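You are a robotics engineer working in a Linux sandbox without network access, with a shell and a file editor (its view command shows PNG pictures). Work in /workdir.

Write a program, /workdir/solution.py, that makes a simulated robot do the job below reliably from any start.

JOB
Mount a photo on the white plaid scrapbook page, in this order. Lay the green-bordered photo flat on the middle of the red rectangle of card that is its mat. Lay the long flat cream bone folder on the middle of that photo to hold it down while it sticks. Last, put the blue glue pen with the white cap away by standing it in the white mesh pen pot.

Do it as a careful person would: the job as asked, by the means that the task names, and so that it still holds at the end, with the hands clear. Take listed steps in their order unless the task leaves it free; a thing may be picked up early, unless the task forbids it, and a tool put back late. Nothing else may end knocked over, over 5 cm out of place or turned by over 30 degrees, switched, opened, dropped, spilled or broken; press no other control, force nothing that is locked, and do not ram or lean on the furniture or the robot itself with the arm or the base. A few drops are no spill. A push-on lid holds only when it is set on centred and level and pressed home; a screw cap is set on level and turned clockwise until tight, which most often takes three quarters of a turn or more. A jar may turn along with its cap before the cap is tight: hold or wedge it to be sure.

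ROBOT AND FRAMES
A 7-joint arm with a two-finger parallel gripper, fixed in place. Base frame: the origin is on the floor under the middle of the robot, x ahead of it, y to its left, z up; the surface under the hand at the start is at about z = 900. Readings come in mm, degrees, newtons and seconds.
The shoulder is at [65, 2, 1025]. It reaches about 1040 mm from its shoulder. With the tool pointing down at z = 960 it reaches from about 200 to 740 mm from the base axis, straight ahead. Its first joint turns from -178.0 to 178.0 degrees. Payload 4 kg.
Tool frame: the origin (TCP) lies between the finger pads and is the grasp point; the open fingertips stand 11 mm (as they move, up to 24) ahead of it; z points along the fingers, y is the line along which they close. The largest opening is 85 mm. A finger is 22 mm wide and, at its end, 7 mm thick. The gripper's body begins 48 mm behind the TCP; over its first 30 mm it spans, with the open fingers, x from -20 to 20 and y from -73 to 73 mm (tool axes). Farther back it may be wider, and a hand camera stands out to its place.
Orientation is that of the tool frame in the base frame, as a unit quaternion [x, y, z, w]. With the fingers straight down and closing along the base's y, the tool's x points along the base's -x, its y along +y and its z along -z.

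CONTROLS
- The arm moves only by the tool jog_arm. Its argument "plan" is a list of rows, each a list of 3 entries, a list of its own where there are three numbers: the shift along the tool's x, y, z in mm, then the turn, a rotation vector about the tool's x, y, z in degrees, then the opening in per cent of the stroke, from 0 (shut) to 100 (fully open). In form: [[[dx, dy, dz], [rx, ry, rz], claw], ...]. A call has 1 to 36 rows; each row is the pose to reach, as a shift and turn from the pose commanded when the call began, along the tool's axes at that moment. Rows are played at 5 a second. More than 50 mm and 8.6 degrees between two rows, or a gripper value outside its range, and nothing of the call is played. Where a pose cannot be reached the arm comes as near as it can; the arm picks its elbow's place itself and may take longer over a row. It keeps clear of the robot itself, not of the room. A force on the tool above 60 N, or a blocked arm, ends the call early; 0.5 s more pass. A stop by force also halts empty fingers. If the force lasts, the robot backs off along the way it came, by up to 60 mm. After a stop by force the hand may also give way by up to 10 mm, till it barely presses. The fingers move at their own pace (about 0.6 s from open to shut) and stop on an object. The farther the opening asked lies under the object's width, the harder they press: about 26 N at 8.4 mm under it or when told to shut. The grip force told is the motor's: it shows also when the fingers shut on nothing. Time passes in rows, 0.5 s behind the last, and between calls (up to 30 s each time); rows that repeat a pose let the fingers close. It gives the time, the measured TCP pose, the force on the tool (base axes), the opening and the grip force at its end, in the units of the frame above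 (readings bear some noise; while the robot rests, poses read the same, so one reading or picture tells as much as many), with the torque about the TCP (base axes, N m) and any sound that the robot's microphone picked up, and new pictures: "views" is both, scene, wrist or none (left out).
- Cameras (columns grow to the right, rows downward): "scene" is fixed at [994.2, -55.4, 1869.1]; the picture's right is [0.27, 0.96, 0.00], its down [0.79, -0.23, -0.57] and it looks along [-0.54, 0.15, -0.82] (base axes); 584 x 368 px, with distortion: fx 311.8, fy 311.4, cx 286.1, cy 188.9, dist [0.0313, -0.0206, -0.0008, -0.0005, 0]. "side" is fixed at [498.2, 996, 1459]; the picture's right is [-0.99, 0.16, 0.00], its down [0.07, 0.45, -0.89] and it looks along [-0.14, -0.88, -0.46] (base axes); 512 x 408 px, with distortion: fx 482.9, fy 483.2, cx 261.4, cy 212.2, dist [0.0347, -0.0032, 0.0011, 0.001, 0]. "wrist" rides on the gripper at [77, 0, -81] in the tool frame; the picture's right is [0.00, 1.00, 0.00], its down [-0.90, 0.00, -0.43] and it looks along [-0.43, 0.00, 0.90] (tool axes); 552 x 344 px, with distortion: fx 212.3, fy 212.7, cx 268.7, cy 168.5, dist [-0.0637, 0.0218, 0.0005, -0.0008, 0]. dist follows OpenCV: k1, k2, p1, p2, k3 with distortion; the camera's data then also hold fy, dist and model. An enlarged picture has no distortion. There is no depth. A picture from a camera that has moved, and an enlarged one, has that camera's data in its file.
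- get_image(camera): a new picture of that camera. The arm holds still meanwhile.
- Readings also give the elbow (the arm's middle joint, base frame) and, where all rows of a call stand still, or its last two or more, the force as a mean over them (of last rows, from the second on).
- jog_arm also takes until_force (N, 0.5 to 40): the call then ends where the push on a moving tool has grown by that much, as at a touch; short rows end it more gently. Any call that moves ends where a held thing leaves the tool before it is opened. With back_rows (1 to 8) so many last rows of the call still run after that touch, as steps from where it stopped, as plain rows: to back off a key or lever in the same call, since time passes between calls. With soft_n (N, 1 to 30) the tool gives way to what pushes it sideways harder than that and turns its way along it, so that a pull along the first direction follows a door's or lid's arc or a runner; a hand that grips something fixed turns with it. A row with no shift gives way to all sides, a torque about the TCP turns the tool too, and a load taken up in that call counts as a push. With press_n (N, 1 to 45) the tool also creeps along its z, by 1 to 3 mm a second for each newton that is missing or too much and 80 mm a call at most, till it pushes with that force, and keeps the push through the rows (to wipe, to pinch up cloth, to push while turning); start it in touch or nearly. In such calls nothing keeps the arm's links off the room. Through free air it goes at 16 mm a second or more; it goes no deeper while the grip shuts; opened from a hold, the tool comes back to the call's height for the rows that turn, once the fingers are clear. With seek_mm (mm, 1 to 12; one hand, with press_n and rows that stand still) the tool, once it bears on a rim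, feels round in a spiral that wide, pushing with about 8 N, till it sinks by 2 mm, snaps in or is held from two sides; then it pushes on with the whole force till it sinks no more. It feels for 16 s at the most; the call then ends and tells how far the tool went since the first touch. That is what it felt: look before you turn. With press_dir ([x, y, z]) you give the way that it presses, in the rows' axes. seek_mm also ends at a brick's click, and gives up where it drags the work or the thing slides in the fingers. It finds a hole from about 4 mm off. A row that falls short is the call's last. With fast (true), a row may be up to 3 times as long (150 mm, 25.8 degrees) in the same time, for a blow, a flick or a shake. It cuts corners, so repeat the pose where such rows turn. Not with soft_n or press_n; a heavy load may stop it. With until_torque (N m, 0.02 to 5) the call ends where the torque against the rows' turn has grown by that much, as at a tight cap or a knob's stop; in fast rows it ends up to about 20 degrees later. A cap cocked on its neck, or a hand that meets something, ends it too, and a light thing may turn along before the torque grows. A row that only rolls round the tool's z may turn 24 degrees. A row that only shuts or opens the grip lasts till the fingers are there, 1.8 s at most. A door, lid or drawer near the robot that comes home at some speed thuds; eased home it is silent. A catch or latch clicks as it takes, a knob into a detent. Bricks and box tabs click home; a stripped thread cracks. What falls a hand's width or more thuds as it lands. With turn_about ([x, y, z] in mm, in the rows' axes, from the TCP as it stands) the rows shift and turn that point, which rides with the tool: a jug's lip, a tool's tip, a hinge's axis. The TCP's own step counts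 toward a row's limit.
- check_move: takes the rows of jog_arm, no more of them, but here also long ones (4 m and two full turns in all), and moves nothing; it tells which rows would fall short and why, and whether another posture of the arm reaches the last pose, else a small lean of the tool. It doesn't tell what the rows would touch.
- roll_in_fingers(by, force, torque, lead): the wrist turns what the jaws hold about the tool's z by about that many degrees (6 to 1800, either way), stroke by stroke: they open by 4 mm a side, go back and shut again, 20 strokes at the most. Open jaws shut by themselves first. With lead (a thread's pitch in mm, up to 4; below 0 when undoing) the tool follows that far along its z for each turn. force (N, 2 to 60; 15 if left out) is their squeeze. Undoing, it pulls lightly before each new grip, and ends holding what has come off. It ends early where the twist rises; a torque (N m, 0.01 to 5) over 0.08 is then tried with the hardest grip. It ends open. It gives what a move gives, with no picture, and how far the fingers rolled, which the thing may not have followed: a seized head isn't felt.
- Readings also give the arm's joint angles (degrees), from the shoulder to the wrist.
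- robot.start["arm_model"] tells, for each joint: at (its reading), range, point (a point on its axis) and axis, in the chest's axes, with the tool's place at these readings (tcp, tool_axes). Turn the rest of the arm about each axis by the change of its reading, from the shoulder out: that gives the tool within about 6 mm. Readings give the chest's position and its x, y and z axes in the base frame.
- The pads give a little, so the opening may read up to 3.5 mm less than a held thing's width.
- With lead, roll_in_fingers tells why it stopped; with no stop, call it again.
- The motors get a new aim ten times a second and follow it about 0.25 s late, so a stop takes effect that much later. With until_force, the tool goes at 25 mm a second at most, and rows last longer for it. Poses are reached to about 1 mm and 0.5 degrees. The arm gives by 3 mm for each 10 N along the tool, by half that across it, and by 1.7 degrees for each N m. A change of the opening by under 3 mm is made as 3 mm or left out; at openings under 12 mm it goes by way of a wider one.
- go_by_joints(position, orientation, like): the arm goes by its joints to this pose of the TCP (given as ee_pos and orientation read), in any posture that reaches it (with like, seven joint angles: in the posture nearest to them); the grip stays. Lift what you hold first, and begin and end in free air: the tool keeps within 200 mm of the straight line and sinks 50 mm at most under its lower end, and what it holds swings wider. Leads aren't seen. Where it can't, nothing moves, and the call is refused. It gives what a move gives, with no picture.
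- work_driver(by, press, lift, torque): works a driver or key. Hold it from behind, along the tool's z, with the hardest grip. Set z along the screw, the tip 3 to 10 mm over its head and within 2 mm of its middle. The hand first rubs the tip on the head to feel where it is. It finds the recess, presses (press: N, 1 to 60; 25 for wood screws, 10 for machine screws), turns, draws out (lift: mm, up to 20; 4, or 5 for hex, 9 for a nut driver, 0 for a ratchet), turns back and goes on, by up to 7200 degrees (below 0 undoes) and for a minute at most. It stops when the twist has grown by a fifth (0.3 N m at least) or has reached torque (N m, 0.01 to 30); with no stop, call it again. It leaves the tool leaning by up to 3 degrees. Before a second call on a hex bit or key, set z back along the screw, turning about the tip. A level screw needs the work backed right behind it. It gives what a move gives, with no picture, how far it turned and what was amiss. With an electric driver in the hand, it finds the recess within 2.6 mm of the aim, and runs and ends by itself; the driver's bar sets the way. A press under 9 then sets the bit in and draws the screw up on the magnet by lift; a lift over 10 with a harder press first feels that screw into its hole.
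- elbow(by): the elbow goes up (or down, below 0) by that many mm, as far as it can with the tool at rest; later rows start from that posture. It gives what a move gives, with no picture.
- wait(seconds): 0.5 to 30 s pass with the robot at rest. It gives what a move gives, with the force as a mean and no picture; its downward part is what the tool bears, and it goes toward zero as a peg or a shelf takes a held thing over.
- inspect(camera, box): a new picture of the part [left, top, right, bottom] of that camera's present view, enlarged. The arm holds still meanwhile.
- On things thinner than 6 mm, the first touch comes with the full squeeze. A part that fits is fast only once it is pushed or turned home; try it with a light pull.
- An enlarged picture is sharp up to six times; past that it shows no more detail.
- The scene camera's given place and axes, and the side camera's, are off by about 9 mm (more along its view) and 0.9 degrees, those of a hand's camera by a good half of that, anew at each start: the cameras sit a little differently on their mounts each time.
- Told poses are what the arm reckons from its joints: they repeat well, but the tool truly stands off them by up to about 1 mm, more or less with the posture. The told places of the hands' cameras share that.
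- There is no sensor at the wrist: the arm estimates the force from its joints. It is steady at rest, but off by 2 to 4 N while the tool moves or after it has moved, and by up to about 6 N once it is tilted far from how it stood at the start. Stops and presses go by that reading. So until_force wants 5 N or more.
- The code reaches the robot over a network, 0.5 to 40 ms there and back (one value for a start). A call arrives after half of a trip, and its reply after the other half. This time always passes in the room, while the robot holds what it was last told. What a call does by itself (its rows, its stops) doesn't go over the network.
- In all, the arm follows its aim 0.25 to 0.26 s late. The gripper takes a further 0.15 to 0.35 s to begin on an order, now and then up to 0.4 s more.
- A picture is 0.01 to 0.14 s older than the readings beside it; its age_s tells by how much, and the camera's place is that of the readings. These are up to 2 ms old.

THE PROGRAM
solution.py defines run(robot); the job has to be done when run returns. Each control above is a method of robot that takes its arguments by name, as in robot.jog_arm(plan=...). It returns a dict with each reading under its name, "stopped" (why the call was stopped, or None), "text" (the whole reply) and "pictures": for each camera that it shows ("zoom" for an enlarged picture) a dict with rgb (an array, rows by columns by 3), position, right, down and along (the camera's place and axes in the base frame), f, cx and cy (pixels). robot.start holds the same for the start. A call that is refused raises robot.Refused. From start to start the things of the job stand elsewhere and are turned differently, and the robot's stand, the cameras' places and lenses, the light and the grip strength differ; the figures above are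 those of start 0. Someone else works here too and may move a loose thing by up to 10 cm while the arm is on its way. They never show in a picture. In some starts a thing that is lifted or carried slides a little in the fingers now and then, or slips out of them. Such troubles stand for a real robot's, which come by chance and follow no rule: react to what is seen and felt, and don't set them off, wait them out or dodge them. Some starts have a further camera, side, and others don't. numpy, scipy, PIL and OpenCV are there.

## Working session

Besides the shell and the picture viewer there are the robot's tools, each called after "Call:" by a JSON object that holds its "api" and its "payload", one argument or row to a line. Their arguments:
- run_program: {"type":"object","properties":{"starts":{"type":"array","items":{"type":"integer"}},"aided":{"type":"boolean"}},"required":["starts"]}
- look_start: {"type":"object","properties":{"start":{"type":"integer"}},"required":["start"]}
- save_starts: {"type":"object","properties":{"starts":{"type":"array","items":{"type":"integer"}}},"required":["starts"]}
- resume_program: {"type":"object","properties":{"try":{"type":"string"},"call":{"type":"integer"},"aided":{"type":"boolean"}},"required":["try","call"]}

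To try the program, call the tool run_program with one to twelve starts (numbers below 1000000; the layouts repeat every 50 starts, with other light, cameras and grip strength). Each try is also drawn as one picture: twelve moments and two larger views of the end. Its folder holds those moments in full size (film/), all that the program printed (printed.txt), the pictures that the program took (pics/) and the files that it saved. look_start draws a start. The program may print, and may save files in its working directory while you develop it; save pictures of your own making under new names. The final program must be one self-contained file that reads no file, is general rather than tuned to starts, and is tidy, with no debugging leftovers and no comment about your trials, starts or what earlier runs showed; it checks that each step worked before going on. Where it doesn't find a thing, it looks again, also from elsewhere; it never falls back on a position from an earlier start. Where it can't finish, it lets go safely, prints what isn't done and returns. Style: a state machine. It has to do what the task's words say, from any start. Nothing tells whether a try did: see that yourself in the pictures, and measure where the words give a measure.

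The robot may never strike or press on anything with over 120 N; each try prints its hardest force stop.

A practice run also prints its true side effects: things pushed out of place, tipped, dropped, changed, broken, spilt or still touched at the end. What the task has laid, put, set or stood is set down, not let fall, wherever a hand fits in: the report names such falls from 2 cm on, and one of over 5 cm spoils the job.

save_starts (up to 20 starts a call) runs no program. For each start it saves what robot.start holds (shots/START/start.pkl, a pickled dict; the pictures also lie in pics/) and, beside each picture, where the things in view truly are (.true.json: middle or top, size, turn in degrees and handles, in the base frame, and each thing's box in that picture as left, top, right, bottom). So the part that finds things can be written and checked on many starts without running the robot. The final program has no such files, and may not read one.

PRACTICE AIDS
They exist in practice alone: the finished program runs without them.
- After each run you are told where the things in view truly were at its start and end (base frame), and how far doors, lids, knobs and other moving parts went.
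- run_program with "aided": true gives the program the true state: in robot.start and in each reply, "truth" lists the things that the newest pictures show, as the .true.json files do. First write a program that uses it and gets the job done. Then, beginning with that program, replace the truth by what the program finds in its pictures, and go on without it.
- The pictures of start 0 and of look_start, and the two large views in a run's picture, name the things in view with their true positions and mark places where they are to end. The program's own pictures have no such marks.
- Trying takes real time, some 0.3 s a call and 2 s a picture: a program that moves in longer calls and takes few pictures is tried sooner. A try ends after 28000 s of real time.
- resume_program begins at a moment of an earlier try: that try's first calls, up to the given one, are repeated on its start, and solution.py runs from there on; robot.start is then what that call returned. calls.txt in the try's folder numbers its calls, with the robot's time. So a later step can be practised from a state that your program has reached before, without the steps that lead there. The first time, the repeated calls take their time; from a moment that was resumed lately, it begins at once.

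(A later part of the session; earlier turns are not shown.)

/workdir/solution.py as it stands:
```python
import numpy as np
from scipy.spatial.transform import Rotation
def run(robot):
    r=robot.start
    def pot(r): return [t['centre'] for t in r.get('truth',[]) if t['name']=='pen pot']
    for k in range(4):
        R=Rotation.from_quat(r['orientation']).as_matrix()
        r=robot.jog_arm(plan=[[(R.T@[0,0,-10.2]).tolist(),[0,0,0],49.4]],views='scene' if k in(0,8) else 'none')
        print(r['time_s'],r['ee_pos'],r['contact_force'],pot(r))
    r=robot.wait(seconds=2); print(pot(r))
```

Call:
{"api": "resume_program", "payload": {
  "try": "019_start2",
  "call": 44,
  "aided": true
}}

```text
start 2: the program ran to its end; ended at 116 s after 5 calls; force stops 0; side effects: none; picture: runs/025_start2/film.png
truly, at the start (base frame, mm): green matted photo middle [370.0, -20.0, 900.0], its own corners [[321.0, 47.0, 900.0], [330.0, -93.0, 900.0], [419.0, -87.0, 900.0], [410.0, 53.0, 900.0]], 100% lying open; red matted photo middle [735.0, -5.0, 903.0], its own corners [[692.0, -76.0, 903.0], [817.0, -14.0, 903.0], [778.0, 66.0, 903.0], [652.0, 4.0, 903.0]], 100% lying open; bone folder middle [300.0, 239.0, 903.0], turned -89.0 degrees; glue pen middle [732.0, -297.0, 909.0], turned -84.0 degrees; pen pot middle [379.0, 295.0, 949.0], turned -64.0 degrees
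truly, at the end (base frame, mm): green matted photo middle [734.0, -5.0, 904.0], its own corners [[777.0, 66.0, 904.0], [651.0, 3.0, 904.0], [691.0, -76.0, 904.0], [816.0, -14.0, 904.0]], 100% lying open; red matted photo middle [735.0, -5.0, 903.0], its own corners [[692.0, -76.0, 903.0], [817.0, -14.0, 903.0], [778.0, 66.0, 903.0], [652.0, 4.0, 903.0]], 100% lying open; bone folder middle [300.0, 239.0, 903.0], turned -89.0 degrees; glue pen middle [732.0, -297.0, 909.0], turned -84.0 degrees; pen pot middle [369.0, 243.0, 949.0], turned -65.0 degrees; journaling card middle [650.0, 360.0, 900.0], its own corners [[617.0, 413.0, 900.0], [608.0, 313.0, 900.0], [684.0, 307.0, 900.0], [692.0, 406.0, 900.0]], 100% lying open; rubber roller middle [530.0, 560.0, 916.0], turned to 0.0 degrees (shut 0.0, open 360.0)
truly, parts that move: rubber roller turns from 0 (shut) to 360 (open) degrees: 0 at the start, 0 to 0 on the way, 0 at the end
110.9 [300.7, 228.6, 1079.6] [1.0, -0.9, 2.8] [[379.0, 295.0, 949.0]]
111.6 [300.7, 228.6, 1069.8] [0.1, -0.5, 2.1] [[379.0, 295.0, 949.0]]
112.3 [301.0, 228.6, 1059.2] [-0.5, -0.8, 1.8] [[370.0, 249.0, 949.0]]
113.0 [301.1, 228.7, 1049.0] [-1.2, -0.3, 2.9] [[369.0, 243.0, 949.0]]
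[[369.0, 243.0, 949.0]]
```

```bash
cd /workdir && cat build.sh && wc -l src/*.py && cat src/a_geometry.py src/b_view.py
```

```text
#!/bin/bash
cd /workdir
if [ "$1" = dev ]; then cat src/*.py hook.py | sed "s/__FAULT__/'$2'/" > solution.py; else cat src/*.py > solution.py; fi
python -c "import ast;ast.parse(open('solution.py').read())"; wc -l solution.py
  137 src/a_geometry.py
  163 src/b_view.py
  176 src/c_shapes.py
   44 src/d_counter.py
  164 src/e_arm.py
  152 src/f_scene.py
  179 src/g_plans.py
  341 src/h_job.py
 1356 total
"""Mount a photo on a scrapbook page, weigh it down with the bone folder and put the glue pen away.

The photo is too thin to pinch off the counter, so it is slid part way over the counter's edge and
taken by its faces.  The pen is laid down once on the way, so that it can be stood cap up.
All things are found with the wrist camera.  Lengths are mm and angles degrees, in the base frame.
"""
from collections import Counter, namedtuple
from enum import Enum, auto
from functools import lru_cache
from itertools import combinations, product

import cv2
import numpy as np
from scipy.ndimage import gaussian_filter1d, map_coordinates
from scipy.optimize import least_squares
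from scipy.spatial.transform import Rotation

UP = np.array([0.0, 0.0, 1.0])
COUNTER_Z = 900.0       # nominal; it is measured by sight and then by touch
STROKE = 85.0
CAMERA_PLACE = np.array([77.0, 0.0, -81.0])      # of the wrist camera, in tool axes
CAMERA_AXES = np.array([[0.0, 1.0, 0.0], [-0.903, 0.0, -0.43], [-0.43, 0.0, 0.903]]).T


# ------------------------------------------------------------------ geometry

Pose = namedtuple("Pose", "place axes")


def unit(v):
    return np.asarray(v, float) / np.linalg.norm(v)


def toward(heading):
    """Level unit vector."""
    return np.array([np.cos(np.radians(heading)), np.sin(np.radians(heading)), 0.0])


def heading_of(v):
    return float(np.degrees(np.arctan2(v[1], v[0])))


def wrap(angle, period=360.0):
    return (angle + period / 2) % period - period / 2


def at_height(point, z):
    return np.array([point[0], point[1], z], float)


def turned(rotvec):
    return cv2.Rodrigues(np.radians(np.asarray(rotvec, float)))[0]


def turn_between(first, second):
    """Rotation vector, in the axes of `first`, that leads to `second`."""
    return Rotation.from_matrix(first.T @ second).as_rotvec(degrees=True)


def raised(pose, rise):
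    return Pose(pose.place + rise * UP, pose.axes)


def withdrawn(pose, distance):
    """The pose, drawn back along the fingers."""
    return Pose(pose.place - distance * pose.axes[:, 2], pose.axes)


def alike(first, second, distance, angle):
    return (np.linalg.norm(first.place - second.place) < distance
            and np.linalg.norm(turn_between(first.axes, second.axes)) < angle)


def between(start, goal, count):
    """Evenly spaced poses on the straight way; the last one is the goal."""
    shift, spin = goal.place - start.place, turn_between(start.axes, goal.axes)
    return [Pose(start.place + share * shift, start.axes @ turned(share * spin))
            for share in np.arange(1, count + 1) / count]


def lying(place, heading):
    """The pose of a flat or long thing; its x axis runs along its length."""
    return Pose(np.array(place, float), turned(heading * UP))


def reversed_ends(thing):
    return Pose(thing.place, turned(180 * UP) @ thing.axes)


def points_of(pose, local):
    """Points given in the pose's own axes, in the base frame."""
    local = np.asarray(local, float)
    return pose.place + local @ pose.axes.T[:local.shape[-1]]


def carried(pose, source, target):
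    """Where a pose that is tied to a thing comes to when the thing goes from source to target."""
    spin = target.axes @ source.axes.T
    return Pose(target.place + spin @ (pose.place - source.place), spin @ pose.axes)


def leaning(heading, lean):
    """Tool axes with a level closing line: the fingers point down and `lean` toward `heading`,
    and the camera is on the side of `heading`."""
    z = toward(heading) * np.sin(np.radians(lean)) - UP * np.cos(np.radians(lean))
    y = toward(heading - 90)
    return np.column_stack([np.cross(y, z), y, z])


def flat_jaws(heading, pitch):
    """Tool axes with one finger above the other: they point along `heading`, `pitch` downward."""
    z = toward(heading) * np.cos(np.radians(pitch)) - UP * np.sin(np.radians(pitch))
    x = toward(heading - 90)
    return np.column_stack([x, np.cross(z, x), z])


def tip_ahead(width):
    """How far the fingertips stand ahead of the TCP; they swing on links of 57.5 mm."""
    return float(np.sqrt(57.5 ** 2 - (width / 2 - 5.5) ** 2) - 33.0)


@lru_cache
def hand_balls(width):
    """The gripper as balls in tool axes: rows of x, y, z and radius."""
    tip, half = tip_ahead(width), width / 2
    knuckle = np.array([55 + 7 * width / STROKE, -63 - 18 * width / STROKE])
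    joint = np.array([half + 25.5, tip - 51])
    chain = [(half + 3.5, tip - back, 6, 5) for back in (5, 13, 21, 29)]
    chain += [(half + 8, tip - 38, 6, 9), (half + 16, tip - 46, 7, 9)]
    chain += [(*(joint + share * (knuckle - joint)), 6, 8) for share in np.linspace(0, 1, 6)]
    inner, root = np.array([half + 7.5, tip - 44]), np.array([13.0, -77.0])
    chain += [(*(inner + share * (root - inner)), 12, 8) for share in np.linspace(0.15, 1, 6)]
    balls = [(sx * x, sy * y, z, r) for y, z, x, r in chain for sx in (-1, 1) for sy in (-1, 1)]
    balls += [(0, y, -85, 22) for y in (-30, 0, 30)]
    balls += [(0, 0, z, 42 if z > -150 else 48) for z in range(-120, -340, -30)]
    balls += [(82, 0, -90, 24), (-48, 0, -85, 24), (-48, 0, -105, 24), (55, 0, -152, 34)]
    return np.array(balls, float)


# ------------------------------------------------------------------ pictures

FEATURES = {            # of the logarithms of red, green and blue, so that exposure cancels out
    "green": lambda r, g, b: g - np.maximum(r, b),
    "red": lambda r, g, b: r - 1.5 * g + 0.5 * b,
    "blue": lambda r, g, b: b - r,
    "white": lambda r, g, b: np.minimum(r, b),
    "grey": lambda r, g, b: 1.6 * b - r,
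    "light": lambda r, g, b: g,
    "rosy": lambda r, g, b: r - g,
    "tan": lambda r, g, b: g - b,
}


class View:
    """One wrist picture.  `mount` is the shared error of the camera's mounting (shift, turn)."""

    def __init__(self, picture, mount, width):
        self.told_place = np.array(picture["position"], float)
        self.told_axes = np.column_stack([unit(picture[k]) for k in ("right", "down", "along")])
        self.focal = np.array([picture["f"], picture.get("fy", picture["f"])], float)
        self.centre = np.array([picture["cx"], picture["cy"]], float)
        self.dist = np.array(picture.get("dist", np.zeros(5)), float)
        self.mount = mount
        self.logs = np.log(np.asarray(picture["rgb"], np.float32) + 12)
        self.size = np.array(self.logs.shape[1::-1])
        self.hidden = self._hand_mask(width)
        self._features = {}

    def pose(self, mount=None):
        mount = self.mount if mount is None else mount
        return self.told_place + self.told_axes @ mount[:3], self.told_axes @ turned(mount[3:])

    def _pixels(self, local):
        depth = np.maximum(local[..., 2], 1.0)
        x, y = np.clip(local[..., 0] / depth, -2, 2), np.clip(local[..., 1] / depth, -2, 2)
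        k1, k2, p1, p2, k3 = self.dist
        r2 = x * x + y * y
        gain = 1 + r2 * (k1 + r2 * (k2 + r2 * k3))
        bent = np.stack([x * gain + 2 * p1 * x * y + p2 * (r2 + 2 * x * x),
                         y * gain + p1 * (r2 + 2 * y * y) + 2 * p2 * x * y], -1)
        return np.where(local[..., 2:] > 1, self.centre + self.focal * bent, -1e3)

    def _hand_mask(self, width):
        balls = hand_balls(width)
        balls = balls[balls[:, 3] < 23]
        local = (balls[:, :3] - CAMERA_PLACE) @ CAMERA_AXES
        mask = np.zeros(self.logs.shape[:2], np.uint8)
        for pixel, depth, radius in zip(self._pixels(local), local[:, 2], balls[:, 3]):
            if depth > 35:
                size = int(self.focal[0] * (radius + 6) / depth)
                cv2.circle(mask, (int(pixel[0]), int(pixel[1])), size, 1, -1)
        return mask

    def pixels(self, points):
        place, axes = self.pose()
        return self._pixels((np.asarray(points) - place) @ axes)

    def rays(self, points):
        """Directions, in the camera's axes, in which the points are seen."""
        place, axes = self.pose()
        return (np.asarray(points) - place) @ axes

    def feature(self, name):
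        """The feature's picture, NaN where the hand is in the way."""
        if name not in self._features:
            value = FEATURES[name](*np.moveaxis(self.logs, -1, 0))
            self._features[name] = np.where(self.hidden > 0, np.nan, value).astype(np.float32)
        return self._features[name]

    def sample(self, name, points):
        """A feature at points in the room; NaN where they are out of sight."""
        pixels = self.pixels(points)
        return map_coordinates(self.feature(name), [pixels[..., 1], pixels[..., 0]], order=1, cval=np.nan)


class Patch:
    """A level grid of points; rows run along x and columns along y."""

    def __init__(self, low, high, z, step):
        self.xs, self.ys = (np.arange(low[i], high[i], step) for i in (0, 1))
        self.z, self.step = z, step

    def points(self, lift=0.0):
        x, y = np.meshgrid(self.xs, self.ys, indexing="ij")
        return np.stack([x, y, np.full_like(x, self.z + lift, dtype=float)], -1)


def blurred(image, sigma):
    """Gaussian blur that leaves NaN out."""
    seen = np.isfinite(image).astype(np.float32)
    total = cv2.GaussianBlur(np.nan_to_num(image).astype(np.float32), (0, 0), sigma)
    return np.where(seen > 0, total / np.maximum(cv2.GaussianBlur(seen, (0, 0), sigma), 1e-6), np.nan)


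def roughness(image):
    """The size of the step from cell to cell."""
    return np.nan_to_num(np.hypot(*np.gradient(image)))


def median_seen(stack):
    """Median over the first axis that leaves NaN out."""
    stack = np.sort(np.asarray(stack), axis=0)
    count = np.isfinite(stack).sum(0, keepdims=True)
    low, high = np.maximum(count - 1, 0) // 2, np.minimum(count // 2, len(stack) - 1)
    return (np.take_along_axis(stack, low, 0) + np.take_along_axis(stack, high, 0))[0] / 2


def grain_matches(views, patch):
    """Spots of the counter's grain seen in two views: (view, other view, ray in each)."""
    half, reach = 14, 11
    wide = half + reach
    grid = patch.points()
    maps = []
    for view in views:
        light = view.sample("light", grid)
        stone = blurred(view.sample("blue", grid), 4) < -0.17
        maps.append(np.where(stone, blurred(light, 0.8) - blurred(light, 6), np.nan).astype(np.float32))
    matches = []
    for (i, j), row, col in product(combinations(range(len(views)), 2), range(wide, len(patch.xs) - wide, 20),
                                    range(wide, len(patch.ys) - wide, 20)):
        small = maps[i][row - half:row + half + 1, col - half:col + half + 1]
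        large = maps[j][row - wide:row + wide + 1, col - wide:col + wide + 1]
        if np.isnan(small).any() or np.isnan(large).any():
            continue
        score = cv2.matchTemplate(large, small, cv2.TM_CCOEFF_NORMED)
        r, c = np.unravel_index(score.argmax(), score.shape)
        if score[r, c] > 0.6 and min(r, c) > 0 and max(r, c) < 2 * reach:
            shift = np.array([r - reach + peak_offset(score[r - 1:r + 2, c]),
                              c - reach + peak_offset(score[r, c - 1:c + 2]), 0])
            matches.append((i, j, views[i].rays(grid[row, col]), views[j].rays(grid[row, col] + patch.step * shift)))
    return matches


def calibrate(views, z):
    """The camera's mounting error under which the views agree on the counter at that height, or None."""
    matches = grain_matches(views, Patch((150, -450), (620, 650), z, 1.5))
    if len(matches) < 25:
        return None
    first, second, rays_first, rays_second = map(np.array, zip(*matches))

    def misfit(mount):
        places, axes = map(np.array, zip(*(view.pose(mount) for view in views)))

        def on_counter(index, rays):
            way = np.einsum("nij,nj->ni", axes[index], rays)
            return places[index, :2] + way[:, :2] * ((z - places[index, 2]) / way[:, 2])[:, None]

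        gaps = on_counter(first, rays_first) - on_counter(second, rays_second)
        return np.r_[gaps.ravel(), mount[:3] / 10, mount[3:] / 1.2]

    mount = views[0].mount.copy()
    for loss in ("soft_l1", "cauchy"):
        mount = least_squares(misfit, mount, loss=loss, f_scale=0.6).x
    return mount if np.median(np.abs(misfit(mount))) < 1.0 else None


def peak_offset(three):
    """Where the parabola through three samples peaks, from the middle one."""
    bend = three[0] - 2 * three[1] + three[2]
    return float(0.5 * (three[0] - three[2]) / bend) if bend < 0 else 0.0
```

```bash
cd /workdir && cat src/c_shapes.py src/d_counter.py src/e_arm.py
```

```text
# ------------------------------------------------------------------ finding things by their outlines

# At each point of an outline a feature falls, in the way of the normal, by at least `drop`.
Outline = namedtuple("Outline", "feature drop points normals")
# At the points of a fill a feature lies between `low` and `high`, and within `spread` of its median;
# its mean step from point to point is under `grain`.
ANY = np.inf
Fill = namedtuple("Fill", "feature low high spread points grain", defaults=[ANY])
# A shape is sought over `period` of turn, lies `rise` above the counter and counts as seen from `sure` on.
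Shape = namedtuple("Shape", "name period rise sure outlines fills")
Found = namedtuple("Found", "place heading support")

PHOTO_LENGTH, PHOTO_WIDTH, PHOTO_BORDER = 140.0, 89.0, 6.5
FOLDER_LENGTH, FOLDER_WIDTH = 150.0, 22.0
PEN_FOOT, PEN_TOP, PEN_WIDTH = -66.0, 66.0, 13.4        # along the pen, from its middle toward the cap
POT_RADIUS, POT_HEIGHT = 42.0, 98.0
PAGE_RISE = 3.4                                         # the mat's top above the counter


def outline(feature, drop, corners, spacing, z=0.0, inward=False):
    """Points along a line through `corners`, which runs anticlockwise round the thing."""
    points, normals = [], []
    for start, end in zip(np.array(corners[:-1], float), np.array(corners[1:], float)):
        way = end - start
        count = max(1, round(np.linalg.norm(way) / spacing))
        for share in (np.arange(count) + 0.5) / count:
            points.append([*(start + share * way), z])
            normals.append(unit([way[1], -way[0], 0]) * (-1 if inward else 1))
    return Outline(feature, drop, np.array(points), np.array(normals))


def oblong(inset, near=None):
    """The photo's rim; with `near`, only its part beyond that place along its length."""
    x, y = PHOTO_LENGTH / 2 - inset, PHOTO_WIDTH / 2 - inset
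    if near is not None:
        return [(near, -y), (x, -y), (x, y), (near, y)]
    return [(-x, -y), (x, -y), (x, y), (-x, y), (-x, -y)]


def ring(radius):
    return [radius * toward(angle)[:2] for angle in range(0, 361, 15)]


def lens():
    side = [(-75, 3.5), (-69, 6.6), (-58, 9.1), (-44, 10.5), (-28, 11), (-10, 11), (10, 10.5),
            (30, 9.3), (48, 7.2), (63, 4.4), (75, 0.9)]
    return [(x, -y) for x, y in side] + side[::-1] + [(-75, -3.5)]


def barrel(start, end):
    half = PEN_WIDTH / 2
    return [(start, -half), (end, -half), (end, half), (start, half), (start, -half)]


def dots(start, end, offsets, z=0.0):
    return np.array([(x, y, z) for x in np.linspace(start, end, 12) for y in offsets])


PHOTO = Shape("photo", 180, 0.3, 0.56,
              [outline("green", 0.08, oblong(0), 14), outline("light", 0.1, oblong(PHOTO_BORDER), 14, inward=True)],
              [Fill("green", -ANY, 0.02, ANY, np.vstack([dots(-58, -44, (-22, 0, 22)), dots(44, 58, (-22, 0, 22))]))])
PHOTO_END = Shape("end of the photo", 48, 0.8, 0.6, [outline("green", 0.08, oblong(0, near=25), 5)], [])
MAT = Shape("red mat", 180, PAGE_RISE, 0.75, [outline("red", 0.2, oblong(0), 10)],
            [Fill("red", 0.2, ANY, 0.3, dots(-60, 60, (-35, 0, 35)))])
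FOLDER = Shape("bone folder", 360, 0.0, 0.72, [outline("light", 0.1, lens(), 8, z=4.0)],
               [Fill("rosy", -0.12, 0.25, 0.1, dots(-62, 52, (-2.5, 2.5), z=6.0), grain=0.012)])
PEN = Shape("glue pen", 360, 8.0, 0.7,
            [outline("blue", 0.25, barrel(PEN_FOOT, 8.5), 6), outline("white", 0.12, barrel(21.5, PEN_TOP), 9)],
            [Fill("blue", 0.15, ANY, ANY, dots(PEN_FOOT + 4, 5, (-2.5, 2.5))),
             Fill("blue", -0.6, 0.3, 0.15, dots(26, PEN_TOP - 4, (-2, 2)))])
POT = Shape("pen pot", 0, 0.0, 0.52,
            [outline("grey", 0.07, ring(POT_RADIUS - 0.3), 20, z=POT_HEIGHT - 2),
             outline("blue", 0.04, ring(POT_RADIUS + 0.4), 20, z=6.0)],
            [Fill("rosy", -0.12, 0.25, 0.1, dots(-22, 22, (-20, 0, 20), z=4.0))])


def likely_places(shape, views, patch, heading_ranges, count=4):
    """For each range of headings, the best few (place, heading) of a coarse search over the patch."""
    pad = int(90 / patch.step)
    rows, cols = len(patch.xs), len(patch.ys)
    wide = Patch([patch.xs[0] - pad * patch.step, patch.ys[0] - pad * patch.step],
                 [patch.xs[-1] + (pad + 0.5) * patch.step, patch.ys[-1] + (pad + 0.5) * patch.step],
                 patch.z, patch.step)

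    def map_of(part):
        grid = wide.points(part.points[0, 2])
        return median_seen([blurred(view.sample(part.feature, grid), 0.6) for view in views]).astype(np.float32)

    def under(image, point):
        """What lies under that point of the shape, for each place of the patch."""
        row, col = np.rint(point[:2] / patch.step).astype(int) + pad
        return image[row:row + rows, col:col + cols]

    edges = [(line, map_of(line) / line.drop) for line in shape.outlines]
    grains = [(fill, roughness(map_of(fill)) / fill.grain) for fill in shape.fills if fill.grain < ANY]
    places = []
    for headings in heading_ranges:
        best, best_heading = np.full((rows, cols), -np.inf), np.zeros((rows, cols))
        for heading in headings:
            spin = turned(heading * UP)
            total = np.zeros((rows, cols), np.float32)
            for line, image in edges:
                for point, normal in zip(line.points @ spin.T, line.normals @ spin.T):
                    fall = under(image, point - 2.4 * normal) - under(image, point + 2.8 * normal)
                    total += np.clip(cv2.patchNaNs(fall, 0), -1, 1.5)
            for fill, image in grains:
                total -= sum(np.minimum(under(image, point), 1.5) for point in fill.points @ spin.T)
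            best_heading[total > best] = heading
            best = np.maximum(best, total)
        for _ in range(count):
            row, col = np.unravel_index(best.argmax(), best.shape)
            places.append((np.array([patch.xs[row], patch.ys[col], patch.z]), best_heading[row, col]))
            best[max(row - 6, 0):row + 7, max(col - 6, 0):col + 7] = -np.inf
    return places


def fit(shape, views, place, heading, in_sight=0.8):
    """Draw the outline onto the edges near it.  The support is the share of it that lies on edges,
    of which at least `in_sight` is expected to show."""
    place, step = np.array(place, float), 0.25
    for reach in (5.0, 3.5, 3.0):
        spin = turned(heading * UP)
        offsets = np.arange(-reach - 2, reach + 2.01, step)
        rows, misses, strong, seen = [], [], [], []
        for line in shape.outlines:
            arms, normals = line.points @ spin.T, line.normals @ spin.T
            along = np.cross(normals, UP)[:, None, None] * np.array([-1.5, 0, 1.5])[:, None]
            probes = place + arms[:, None, None] + normals[:, None, None] * offsets[:, None, None] + along
            profiles = np.array([view.sample(line.feature, probes).mean(-1) for view in views])
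            visible = np.isfinite(profiles).all(-1)
            profiles = gaussian_filter1d(np.nan_to_num(profiles), 2.0, axis=-1)
            slope = -np.gradient(profiles, axis=-1)[..., 8:-8]
            edge = slope.argmax(-1)[..., None]
            fall = np.take_along_axis(profiles[..., :-16] - profiles[..., 16:], edge, -1)[..., 0]
            edge = edge[..., 0]
            strong.append(visible & (fall > 0.7 * line.drop) & (edge > 0) & (edge < slope.shape[-1] - 1))
            misses.append(offsets[8:-8][edge])
            seen.append(visible)
            rows.append(np.column_stack([normals[:, :2], np.cross(arms, normals)[:, 2] * np.pi / 180]))
        rows, misses, strong, seen = np.vstack(rows), np.hstack(misses), np.hstack(strong), np.hstack(seen)
        change = np.zeros(3)
        for _ in range(6):
            weights = strong / (1 + ((misses - rows @ change) / (0.4 * reach)) ** 2)
            normal = (rows.T * weights.sum(0)) @ rows + 0.02 * np.eye(3)
            change = np.linalg.solve(normal, rows.T @ (weights * misses).sum(0))
        place[:2] += change[:2]
        heading += change[2]
    agrees = strong & (np.abs(misses - rows @ change) < 1.7)
    shares = agrees.sum(1) / np.maximum(seen.sum(1), in_sight * seen.shape[1])
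    shares *= [filled(shape, view, place, heading) for view in views]
    return Found(place, wrap(heading), float(shares.max()))


def filled(shape, view, place, heading):
    """The share of the shape's inside that has the right colour."""
    share = 1.0
    for fill in shape.fills:
        values = view.sample(fill.feature, place + fill.points @ turned(heading * UP).T)
        values = values[np.isfinite(values)]
        if len(values) < 4:
            return 0.0
        even = np.abs(values - np.median(values)) < fill.spread
        smooth = np.clip(2 - np.abs(np.diff(values)).mean() / fill.grain, 0, 1)
        share *= smooth * np.mean(even & (values > fill.low) & (values < fill.high))
    return share


def find(shape, views, patch, expected=None):
    """The best supported pose of the shape in the patch; `expected` is a (place, heading) that is tried too."""
    middle = expected[1] if expected else 0.0
    headings = middle + np.arange(-shape.period / 2, shape.period / 2 + 1, 4)
    guesses = likely_places(shape, views, patch, np.array_split(headings, 1 + shape.period // 181))
    fits = [fit(shape, views, *guess) for guess in guesses + ([expected] if expected else [])]
    return max(fits, key=lambda found: found.support)


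# ------------------------------------------------------------------ the counter

def find_edge(views, z):
    """The x of the counter's near edge, where the grain of the stone gives way to the floor."""
    patch = Patch((60, -400), (400, 500), z, 1.0)
    lights = [blurred(view.sample("light", patch.points()), 0.8) for view in views]
    grain = np.nan_to_num(median_seen(np.hstack([np.abs(light[:, 4:] - light[:, :-4]) for light in lights]).T))
    rises = [np.convolve(np.pad(grain, span, "edge"), np.repeat([1, 0, -1], (span, 1, span)), "valid")
             for span in (30, 5)]
    return float(patch.xs[(np.maximum(rises[0], 0) * rises[1]).argmax()])


class FreeSpace:
    """How far each place on the counter is from anything that isn't bare stone."""

    def __init__(self, views, z, edge, cleared, blocked):
        """`cleared` and `blocked` are outlines to leave out and to put in, whatever the views show."""
        self.patch = Patch((edge - 120, -450), (edge + 480, 650), z, 3.0)
        grid = self.patch.points()
        near = (grid[..., 0] > edge + 10) & (grid[..., 0] < edge + 300)
        layers = []
        for view in views:
            tints = np.stack([blurred(view.sample(name, grid), 1.3) for name in ("rosy", "tan")], -1)
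            tints[np.linalg.norm(grid - view.told_place, axis=-1) > 520] = np.nan
            if np.isfinite(tints[near]).sum() > 6000:
                layers.append(np.linalg.norm(tints - median_seen(tints[near]), axis=-1))
        taken = (~(median_seen(layers) < 0.12) & (grid[..., 0] > edge + 6)).astype(np.uint8)
        taken = cv2.morphologyEx(taken, cv2.MORPH_OPEN, np.ones((3, 3), np.uint8))
        for value, outlines in enumerate((cleared, blocked)):
            for corners in outlines:
                cv2.fillConvexPoly(taken, np.column_stack(self._cells(corners)[::-1]).astype(np.int32), value)
        self.gaps = self.patch.step * (cv2.distanceTransform(1 - taken, cv2.DIST_L2, 5)
                                       - cv2.distanceTransform(taken, cv2.DIST_L2, 5))

    def _cells(self, points):
        return [np.clip(np.rint((points[..., i] - along[0]) / self.patch.step), 0, len(along) - 1).astype(int)
                for i, along in enumerate((self.patch.xs, self.patch.ys))]

    def gap(self, points):
        """Below zero inside a thing."""
        rows, cols = self._cells(points)
        return self.gaps[rows, cols]


# ------------------------------------------------------------------ the arm

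class Setback(Exception):
    """A step didn't go as planned."""


class Linkage:
    """Closed-form joint angles, with the elbow above the line from the shoulder to the wrist."""

    def __init__(self, start):
        model = start["arm_model"]
        points = np.vstack([model["point"], model["tcp"]]) + start["chest position"]
        self.shoulder = at_height(points[0], points[1, 2])
        self.upper, self.fore, self.hand = np.linalg.norm(np.diff(points[1::2], axis=0), axis=1)
        self.limits = np.array(model["range"], float)
        self.limits[3] = 15, self.limits[3, 1] + 4      # a straight elbow has no reach to spare

    def wrist(self, pose):
        """The middle of the wrist, from the shoulder."""
        return pose.place - self.hand * pose.axes[:, 2] - self.shoulder

    def within_reach(self, pose):
        """The pose, moved level toward the shoulder as far as it has to be for the elbow to stay bent."""
        way = self.wrist(pose)
        span = abs(self.upper + self.fore * np.exp(1j * np.radians(self.limits[3, 0])))
        excess = np.hypot(*way[:2]) - np.sqrt(max(span ** 2 - way[2] ** 2, 0))
        return Pose(pose.place - max(excess, 0) * toward(heading_of(way)), pose.axes)

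    def postures(self, pose):
        """The two sets of joint angles, with the wrist bent either way."""
        way = self.wrist(pose)
        span = np.linalg.norm(way)
        elbow = np.arccos(np.clip((span ** 2 - self.upper ** 2 - self.fore ** 2) / (2 * self.upper * self.fore), -1, 1))
        lift = np.arccos(way[2] / span) - np.arctan2(self.fore * np.sin(elbow), self.upper + self.fore * np.cos(elbow))
        arm = [heading_of(way), np.degrees(lift), 0.0, np.degrees(elbow)]
        rest = (turned(arm[0] * UP) @ turned([0, arm[1] + arm[3], 0])).T @ pose.axes @ turned(180 * UP)
        twist, bend, roll = heading_of(rest[:, 2]), np.degrees(np.arccos(np.clip(rest[2, 2], -1, 1))), heading_of(-rest[2])
        return [np.r_[arm, -twist, bend, roll], np.r_[arm, wrap(180 - twist), -bend, wrap(180 + roll)]]

    def margin(self, joints):
        """Degrees left to the nearest joint limit."""
        return float(min((joints - self.limits[:, 0]).min(), (self.limits[:, 1] - joints).min()))

    def follow(self, poses, joints):
        """The least margin on the way through the poses, starting out from these joint angles."""
        least = np.inf
        for pose in poses:
            joints = joints + min((wrap(other - joints) for other in self.postures(pose)), key=np.linalg.norm)
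            least = min(least, self.margin(joints))
        return least

    def best_posture(self, poses):
        """(margin, joint angles at the first pose) for the way through the poses."""
        options = [(self.follow(poses, joints), joints) for joints in self.postures(poses[0])]
        return max(options, key=lambda option: min(option[0], 15) - abs(option[1][4]) / 100)

    def sweep(self, start, goal, long_way=False):
        """Poses from start to goal that lead the wrist round the shoulder rather than past it."""
        quat = Rotation.from_matrix(goal.axes @ start.axes.T).as_quat()
        yaw = wrap(2 * np.degrees(np.arctan2(quat[2], quat[3])))
        tilt = Rotation.from_matrix(turned(-yaw * UP) @ goal.axes @ start.axes.T).as_rotvec(degrees=True)
        yaw -= long_way * np.copysign(360, yaw)
        ends = np.array([(np.hypot(*way[:2]), heading_of(way)) for way in map(self.wrist, (start, goal))])
        poses = []
        for share in np.linspace(0, 1, 13):
            axes = turned(share * yaw * UP) @ turned(share * tilt) @ start.axes
            radius, azimuth = ends[0] + share * (ends[1] - ends[0])
            place = self.shoulder + radius * toward(azimuth) + self.hand * axes[:, 2]
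            poses.append(Pose(at_height(place, start.place[2] + share * (goal.place[2] - start.place[2])), axes))
        return poses


class Arm:
    """Moves given in the base frame, each checked for arrival."""

    def __init__(self, robot):
        self.robot = robot
        self.linkage = Linkage(robot.start)
        self._take(robot.start)
        self.claw = min(100.0, 100 * self.width / STROKE)

    def _take(self, reply):
        self.pose = Pose(np.array(reply["ee_pos"], float), Rotation.from_quat(reply["orientation"]).as_matrix())
        self.joints = np.array(reply["joint angles"], float)
        self.width = reply["gripper_width"]
        self.force = np.array(reply["contact_force"], float)
        return reply["stopped"]

    def _rows(self, poses, step, turn):
        rows, last = [], self.pose
        for pose in poses:
            shift, spin = pose.place - last.place, turn_between(last.axes, pose.axes)
            rows += between(last, pose, int(max(np.linalg.norm(shift) / step, np.linalg.norm(spin) / turn)) + 1)
            last = pose
        return rows

    def _play(self, rows, **options):
        place, axes = self.pose
        plan = [[(axes.T @ (row.place - place)).tolist(), turn_between(axes, row.axes).tolist(), self.claw]
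                for row in rows]
        return self._take(self.robot.jog_arm(plan=plan, **options))

    def go(self, *poses, step=35.0, turn=7.0, **options):
        """Move through the poses in straight lines."""
        rows = self._rows(poses, step, turn)
        for first in range(0, len(rows), 36):
            part = rows[first:first + 36]
            stopped = self._play(part, **options)
            if stopped:
                raise Setback(stopped)
            if not alike(self.pose, part[-1], 8.0, 4.0):
                raise Setback("the arm fell short of its goal")

    def rise(self, z):
        """Straight up to that height, or up and inward where the arm isn't long enough."""
        if self.pose.place[2] < z - 10:
            upward = between(self.pose, raised(self.pose, z - self.pose.place[2]), 4)
            self.go(*map(self.linkage.within_reach, upward), step=25.0)

    def lift_off(self):
        """Take the open fingertips off what they press on.  The robot may stop there, as if a load had slipped."""
        self._play(self._rows([raised(self.pose, 15), raised(self.pose, 60)], 15.0, 7.0))

    def touch(self, lowest, highest=-np.inf, step=1.5):
        """Sink until something bears the tool; says whether anything did before `lowest` was reached.
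        The force reading drifts, so a stop above `highest` counts only when it comes again."""
        stop = np.inf
        while True:
            rows = self._rows([Pose(at_height(self.pose.place, lowest), self.pose.axes)], step, 7.0)
            if not any(self._play(rows[first:first + 36], until_force=6.0) for first in range(0, len(rows), 36)):
                return False
            if not highest < self.pose.place[2] < stop - 2:
                return True
            stop = self.pose.place[2]
            self.go(raised(self.pose, 3))

    def set_down(self, z, leeway, step=1.5):
        """Sink to a touch that is expected at this height; says whether it came there."""
        return self.touch(z - 12, z + leeway, step) and self.pose.place[2] <= z + leeway

    def grip(self, width):
        """Drive the fingers to this opening."""
        claw = min(100.0, 100.0 * width / STROKE)
        if abs(claw - self.claw) > 1:
            self.claw = claw
            self._play([self.pose] * 2)

    def swing(self, pose, joints=None):
        """Go from one high pose to another by the joints, which also brings the elbow back up."""
        linkage = self.linkage
        if joints is None:
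            joints = linkage.best_posture([pose])[1]
        quat = Rotation.from_matrix(pose.axes).as_quat()
        try:
            stopped = self._take(self.robot.go_by_joints(position=pose.place.tolist(), orientation=quat.tolist(),
                                                         like=joints.tolist()))
        except self.robot.Refused:
            paths = [linkage.sweep(self.pose, pose, long_way) for long_way in (False, True)]
            self.go(*max(paths, key=lambda path: linkage.follow(path, self.joints)))
        else:
            if stopped:
                raise Setback(stopped)
```

```bash
cd /workdir && cat src/f_scene.py src/g_plans.py
```

```text
# ------------------------------------------------------------------ what is known of the scene

HEADROOM, HEADROOM_OVER_PEN = 190.0, 260.0      # for the hand to swing in, without and with the pen in the pot
LOOKOUTS = [((300, -150, 230), -90, 0), ((400, 0, 250), 0, 0), ((540, -100, 270), -10, 25),
            ((420, 380, 250), 30, 0), ((300, 250, 280), 200, 0)]        # place, heading and lean
WORK_AREA = (130, -450), (880, 650)


class Scene:
    """Where the counter and the things on it are, kept up to date from the wrist camera."""

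    def __init__(self, arm):
        self.arm = arm
        self.mount = np.zeros(6)
        self.z, self.edge = COUNTER_Z, None
        self.headroom = HEADROOM
        self.things = {}
        self.survey_views = []
        self.rounds = 0

    def __getitem__(self, shape):
        return self.things[shape.name]

    def __setitem__(self, shape, pose):
        self.things[shape.name] = pose

    @property
    def high(self):
        """The height at which the hand clears everything."""
        return self.z + self.headroom

    def look(self):
        return View(self.arm.robot.get_image(camera="wrist")["pictures"]["wrist"], self.mount, self.arm.width)

    def look_closely(self, points):
        """An enlarged view of these points."""
        view = self.look()
        pixels = view.pixels(points)
        box = np.clip([pixels.min(0), pixels.max(0)], 0, view.size).astype(int)
        if (box[1] - box[0]).min() < 20:
            return view
        reply = self.arm.robot.inspect(camera="wrist", box=box.ravel().tolist())
        return View(reply["pictures"]["zoom"], self.mount, self.arm.width)

    def look_round(self, lookouts=LOOKOUTS):
        """Views from the lookouts, which shift with each round."""
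        shift = min(self.rounds, 1) * 35 * toward(137 * self.rounds)
        self.rounds += 1
        self.arm.rise(self.high)
        views = []
        for (x, y, z), heading, lean in lookouts:
            self.arm.swing(Pose(shift + [x, y, max(self.z + z, self.high)], leaning(heading, lean)))
            views.append(self.look())
        return views

    def survey(self):
        """Calibrate the camera, then find the counter's edge and a first place for each thing."""
        views = self.survey_views = self.look_round()
        self.set_height(self.z)
        for shape in (PHOTO, MAT, FOLDER, PEN, POT):
            self._guess(shape, views)

    def set_height(self, z):
        """Take the counter to be at this height, and calibrate the camera on it."""
        mount = calibrate(self.survey_views, z)
        if mount is None:
            raise Setback("the views of the counter don't agree")
        self.things = {name: raised(pose, z - self.z) for name, pose in self.things.items()}
        self.mount[:], self.z = mount, z
        self.edge = find_edge(self.survey_views, z)

    def _guess(self, shape, views):
        found = find(shape, views, Patch(*WORK_AREA, self.z + shape.rise, 2.0))
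        self[shape] = lying(found.place, found.heading)

    def spot(self, shape, view, reach=130):
        """Find the thing in the view, near its last known place; says whether it is there."""
        last = self[shape]
        patch = Patch(last.place - reach, last.place + reach, last.place[2], 2.0)
        found = find(shape, [view], patch, (last.place, heading_of(last.axes[:, 0])))
        if found.support >= shape.sure:
            self[shape] = lying(found.place, found.heading)
        return found.support >= shape.sure

    def viewpoint(self, shape, offset):
        """A high pose from which the camera looks down on the thing, from `offset` beside it."""
        place = at_height(self[shape].place, self.high) + offset
        azimuth = heading_of(place - self.arm.linkage.shoulder)
        poses = [Pose(place + (30 - 3.2 * lean) * toward(azimuth), leaning(azimuth, lean))
                 for lean in (25, 15, 35, 5, 45, -5, -15)]
        return first_fit(poses, lambda pose: self.arm.linkage.best_posture([pose])[0] - 8)

    def look_at(self, shape, offset=0.0):
        self.arm.rise(self.high)
        self.arm.grip(STROKE)
        self.arm.swing(self.viewpoint(shape, offset))
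        return self.look()

    def visit(self, shape):
        """Go and see the thing from above, and search for it if it isn't where it was.  Returns the view."""
        for side in (0, 70, -70):
            view = self.look_at(shape, side * toward(90))
            if self.spot(shape, view):
                return view
            if side > 0:
                self._guess(shape, self.look_round())
        raise Setback(f"the {shape.name} isn't to be seen")

    def confirm(self, shape):
        """Check from close by that the thing, and the pot, are still where the plan has them.
        The hand, its shadow and glare may hide much of the thing, so part of its outline will do."""
        thing, pot, view = self[shape], self[POT], self.look()
        if fit(shape._replace(fills=[]), [view], thing.place, heading_of(thing.axes[:, 0]), 0.4).support < 0.45:
            raise Setback(f"the {shape.name} is no longer where it was")
        if self.spot(POT, view) and not alike(pot, self[POT], 15.0, 180.0):
            raise Setback("the pen pot is no longer where it was")

    def shows_pen_in_pot(self, view):
        """Whether the blue of the barrel shows against the pot's floor; it does so only in a slanting view."""
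        rim = view.pixels(self[POT].place + POT.outlines[1].points)
        floor = cv2.fillConvexPoly(np.zeros(view.hidden.shape, np.uint8), rim.astype(np.int32), 1)
        blue = blurred(view.feature("blue"), 1.0)[floor > 0]
        blue = blue[np.isfinite(blue)]
        return len(blue) > 0 and np.mean(blue > np.median(blue) + 0.18) > 0.015

    def free_space(self, views, mover):
        """The free counter, for moving that thing about."""
        outlines = {PHOTO.name: oblong(-6), FOLDER.name: lens(), POT.name: ring(POT_RADIUS)}
        cleared = [points_of(self[mover], oblong(-10))]
        blocked = [points_of(self.things[name], corners) for name, corners in outlines.items() if name != mover.name]
        return FreeSpace(views, self.z, self.edge, cleared, blocked)

    def clearance(self, poses, width, load=np.zeros((0, 4))):
        """How near the hand and its load (balls in tool axes) come to the pot and to the robot's column."""
        balls = np.vstack([hand_balls(round(width)), load])
        centres = np.array([points_of(pose, balls[:, :3]) for pose in poses])
        gaps = []
        for top, radius in ((at_height(self[POT].place, self.z + POT_HEIGHT), POT_RADIUS),
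                            (self.arm.linkage.shoulder + 60 * UP, 66.0)):
            beside = np.linalg.norm(centres[..., :2] - top[:2], axis=-1) - radius
            above = centres[..., 2] - top[2]
            outside = np.hypot(np.maximum(beside, 0), np.maximum(above, 0))
            gaps.append((outside + np.minimum(np.maximum(beside, above), 0) - balls[:, 3]).min())
        return float(min(gaps))

    def leeway(self, poses, width, load=np.zeros((0, 4)), joints=None):
        """From zero on, the way through the poses has joint travel and room to spare."""
        linkage = self.arm.linkage
        margin = linkage.best_posture(poses)[0] if joints is None else linkage.follow(poses, joints)
        return min(margin - 8, self.clearance(poses, width, load) - 12)


# ------------------------------------------------------------------ plans

SLIDE_WIDTH = 34.0      # the opening with which two fingertips drag the photo
OVERHANG = 29.0         # of the middle of the photo's short side, beyond the counter's edge
BITE = 18.0             # how far the fingers reach onto the photo
PINCH_WIDTH = 34.0
LAY_PITCH = 33.0
# The fingertips' height over the mat and their lead on the flat photo's place, as its far end settles.
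LAY_PATH = [(110, 22), (84, 26), (70, 19), (50, 9), (30, 3), (16, 0.5)]
RELEASE_CREEP = 6.0     # how much farther the photo's end lies after the release than it seems before
FOLDER_OPENING, PEN_OPENING = 42.0, 36.0
CAP_HOLD, CAP_LEAN = PEN_TOP - 14, 45.0
PEN_TILT, POT_FLOOR = 7.0, 5.0

Transfer = namedtuple("Transfer", "grasp goal lift long_way")


def first_fit(options, leeway):
    """The first option with a leeway from zero on, or else the one that comes nearest."""
    best, best_leeway = None, -np.inf
    for option in options:
        value = leeway(option)
        if value >= 0:
            return option
        if value > best_leeway:
            best, best_leeway = option, value
    return best


def pressing(photo):
    """The pose in which two fingertips rest on the photo's far half."""
    place = points_of(photo, [25, 0, tip_ahead(SLIDE_WIDTH)])
    return Pose(place, flat_jaws(heading_of(photo.axes[:, 0]), 90))


def holding(photo, pitch, height, lead):
    """The pose with the fingertips `height` above and `lead` ahead of their bite on the lying photo."""
    axes = flat_jaws(heading_of(photo.axes[:, 0]), pitch)
    return Pose(points_of(photo, [BITE - PHOTO_LENGTH / 2 + lead, 0, height]) - tip_ahead(0) * axes[:, 2], axes)


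def pinch_path(photo):
    """From above the photo round the counter's edge, until the jaws lie above and below its overhang."""
    return [holding(photo, *stage) for stage in ((60, 170, 0), (20, 110, -20), (0, 0, -50), (0, 0, 0))]


def plan_slide(scene, space):
    """Poses of the photo from where it lies to a free stretch of the counter's edge."""
    rim = outline("green", 0, oblong(0), 12).points

    def crowding(photos):
        cost = 0.0
        for photo in photos:
            press = pressing(photo)
            cost += max(0.0, 20 - space.gap(points_of(photo, rim)).min()) ** 2
            cost += max(0.0, -scene.leeway([press], SLIDE_WIDTH)) ** 2
        return cost

    def goal_cost(goal):
        leeway = scene.leeway(pinch_path(goal), PINCH_WIDTH)
        return (crowding([goal]) + max(0.0, 12 - leeway) ** 2 + abs(heading_of(goal.axes[:, 0]) - 30)
                + np.linalg.norm(goal.place - photo.place) / 20)

    def route_cost(route):
        turn = sum(np.linalg.norm(turn_between(a.axes, b.axes)) for a, b in zip(route, route[1:]))
        length = sum(np.linalg.norm(b.place - a.place) for a, b in zip(route, route[1:]))
        return crowding([pose for a, b in zip(route, route[1:]) for pose in between(a, b, 6)]) + (turn + length) / 10

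    photo = scene[PHOTO]
    goal = min((lying([scene.edge - OVERHANG, y, photo.place[2]] + PHOTO_LENGTH / 2 * toward(heading), heading)
                for heading, y in product((20, 30, 40), range(-260, -20, 10))), key=goal_cost)
    start = min(photo, reversed_ends(photo), key=lambda pose: np.linalg.norm(turn_between(pose.axes, goal.axes)))
    halfway = between(start, goal, 2)[0]
    vias = [Pose(halfway.place + [dx, dy, 0], pose.axes)
            for dx, dy, pose in product(range(-40, 121, 40), range(-120, 121, 40), (start, halfway, goal))]
    return min(([start, via, goal] for via in vias if via.place[0] >= goal.place[0]), key=route_cost)


def rod_grasp(rod, surface, along, way, lean, width):
    """The pose whose lowest fingertip edges meet the surface on both sides of a long thing, `along` from its middle."""
    axes = leaning(heading_of(rod.axes[:, 0]) + way, lean)
    lowest = axes @ [-np.copysign(11, lean), 0, tip_ahead(width)]
    return Pose(at_height(points_of(rod, [along, 0]), surface) - lowest, axes)


def rod_load(rod, grasp, length, radius):
    """A held long thing as balls in tool axes."""
    centres = points_of(rod, [(x, 0) for x in np.linspace(-length / 2, length / 2, 9)])
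    return np.column_stack([(centres - grasp.place) @ grasp.axes, np.full(9, radius)])


def hovers(scene, grasp):
    """The poses by which the hand comes to a grasp, or leaves it: high above, just over the pot's level, close by."""
    close = raised(withdrawn(grasp, 60), 15)
    return [Pose(at_height(close.place, z), grasp.axes) for z in (scene.high, scene.z + POT_HEIGHT + 34)] + [close]


def carry_path(scene, start, release, lift, long_way):
    """From a grasp to just above the release."""
    height = release.place[2] + lift
    ends = [Pose(at_height(pose.place, height), pose.axes) for pose in (start, release)]
    return scene.arm.linkage.sweep(*ends, long_way) + [raised(release, 12)]


def plan_transfer(scene, rod, surface, length, opening, alongs, goals):
    """How to take a long thing to one of the goals: held near its middle, leaning little and carried low."""
    def leeway(transfer):
        grasp, goal, lift, long_way = transfer
        release = carried(grasp, rod, goal)
        arrive, leave = hovers(scene, grasp) + [grasp], [release] + hovers(scene, release)[::-1]
        ends = min(scene.leeway(arrive, opening), scene.leeway(leave, opening))
        if ends < -10:
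            return ends - 100
        path = carry_path(scene, grasp, release, lift, long_way)
        return min(ends, scene.leeway([grasp] + path, opening, rod_load(rod, grasp, length, 8)))

    holds = sorted(product(alongs, (0, 180), (10, -10, 15, -15, 20, -20, 25, -25, 30, -30, 35, -35)),
                   key=lambda hold: abs(hold[0]) / 1.5 + abs(hold[2] - 1))
    grasps = [rod_grasp(rod, surface, *hold, opening) for hold in holds]
    return first_fit((Transfer(grasp, goal, lift, long_way) for lift, grasp, goal, long_way
                      in product((40, 130), grasps, goals, (False, True))), leeway)


def cap_grasp(scene, pen):
    """A slanting hold on the cap, from which the pen can be turned upright."""
    return rod_grasp(pen, pen.place[2] - PEN_WIDTH / 2, CAP_HOLD, 180, CAP_LEAN, PEN_OPENING)


def cap_leeway(scene, pen):
    grasp = cap_grasp(scene, pen)
    return scene.leeway(hovers(scene, grasp) + [grasp], PEN_OPENING)


def drooped(pen, angle):
    """The pen, swung foot down about the hold on its cap."""
    axes = pen.axes @ turned([0, -angle, 0])
    return Pose(points_of(pen, [CAP_HOLD, 0]) - CAP_HOLD * axes[:, 0], axes)


def droop_in(view, pen):
    """How far the held pen has swung down from this pose, judged by where the blue of its barrel ends."""
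    foot = dots(PEN_FOOT - 2, PEN_FOOT + 6, (-2, 2))
    return next((angle for angle in range(0, 71, 2)
                 if np.mean(view.sample("blue", points_of(drooped(pen, angle), foot)) > 0) > 0.7), 0)


def pen_rests(scene, space):
    """A few poses on the bare counter in which the pen can be taken by its cap."""
    body = [(x, y) for x in range(-110, 111, 20) for y in (-15, 15)]

    def room(pen):
        points = points_of(pen, body)
        return min(space.gap(points).min(), points[:, 0].min() - scene.edge - 20, 60)

    pens = [lying([scene.edge + x, y, scene.z + PEN_WIDTH / 2], heading)
            for x, y, heading in product(range(100, 281, 20), range(-200, 400, 25), (-90, -60, 90, 60))]
    rests = []
    for pen in sorted(pens, key=lambda pen: np.linalg.norm(pen.place - scene[PEN].place) / 40 - room(pen)):
        if cap_leeway(scene, pen) > 6 and not any(alike(pen, other, 500, 20) for other in rests):
            rests.append(pen)
            if len(rests) == 2:
                break
    return rests


def standing_pen(scene, side):
    """The pen on the pot's floor, tilted a little toward `side`, so that it comes to rest against the rim."""
    along = UP * np.cos(np.radians(PEN_TILT)) + toward(side) * np.sin(np.radians(PEN_TILT))
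    across = toward(side - 90)
    foot = at_height(scene[POT].place, scene.z + POT_FLOOR) + 10 * toward(side)
    return Pose(foot - PEN_FOOT * along, np.column_stack([along, across, np.cross(along, across)]))


def pot_lookout(scene, side):
    """Where the camera sees the pot past the held pen."""
    place = at_height(scene[POT].place, scene.z + 250) + 40 * toward(side) + 60 * toward(side + 90)
    return Pose(place, leaning(side, -15))
```

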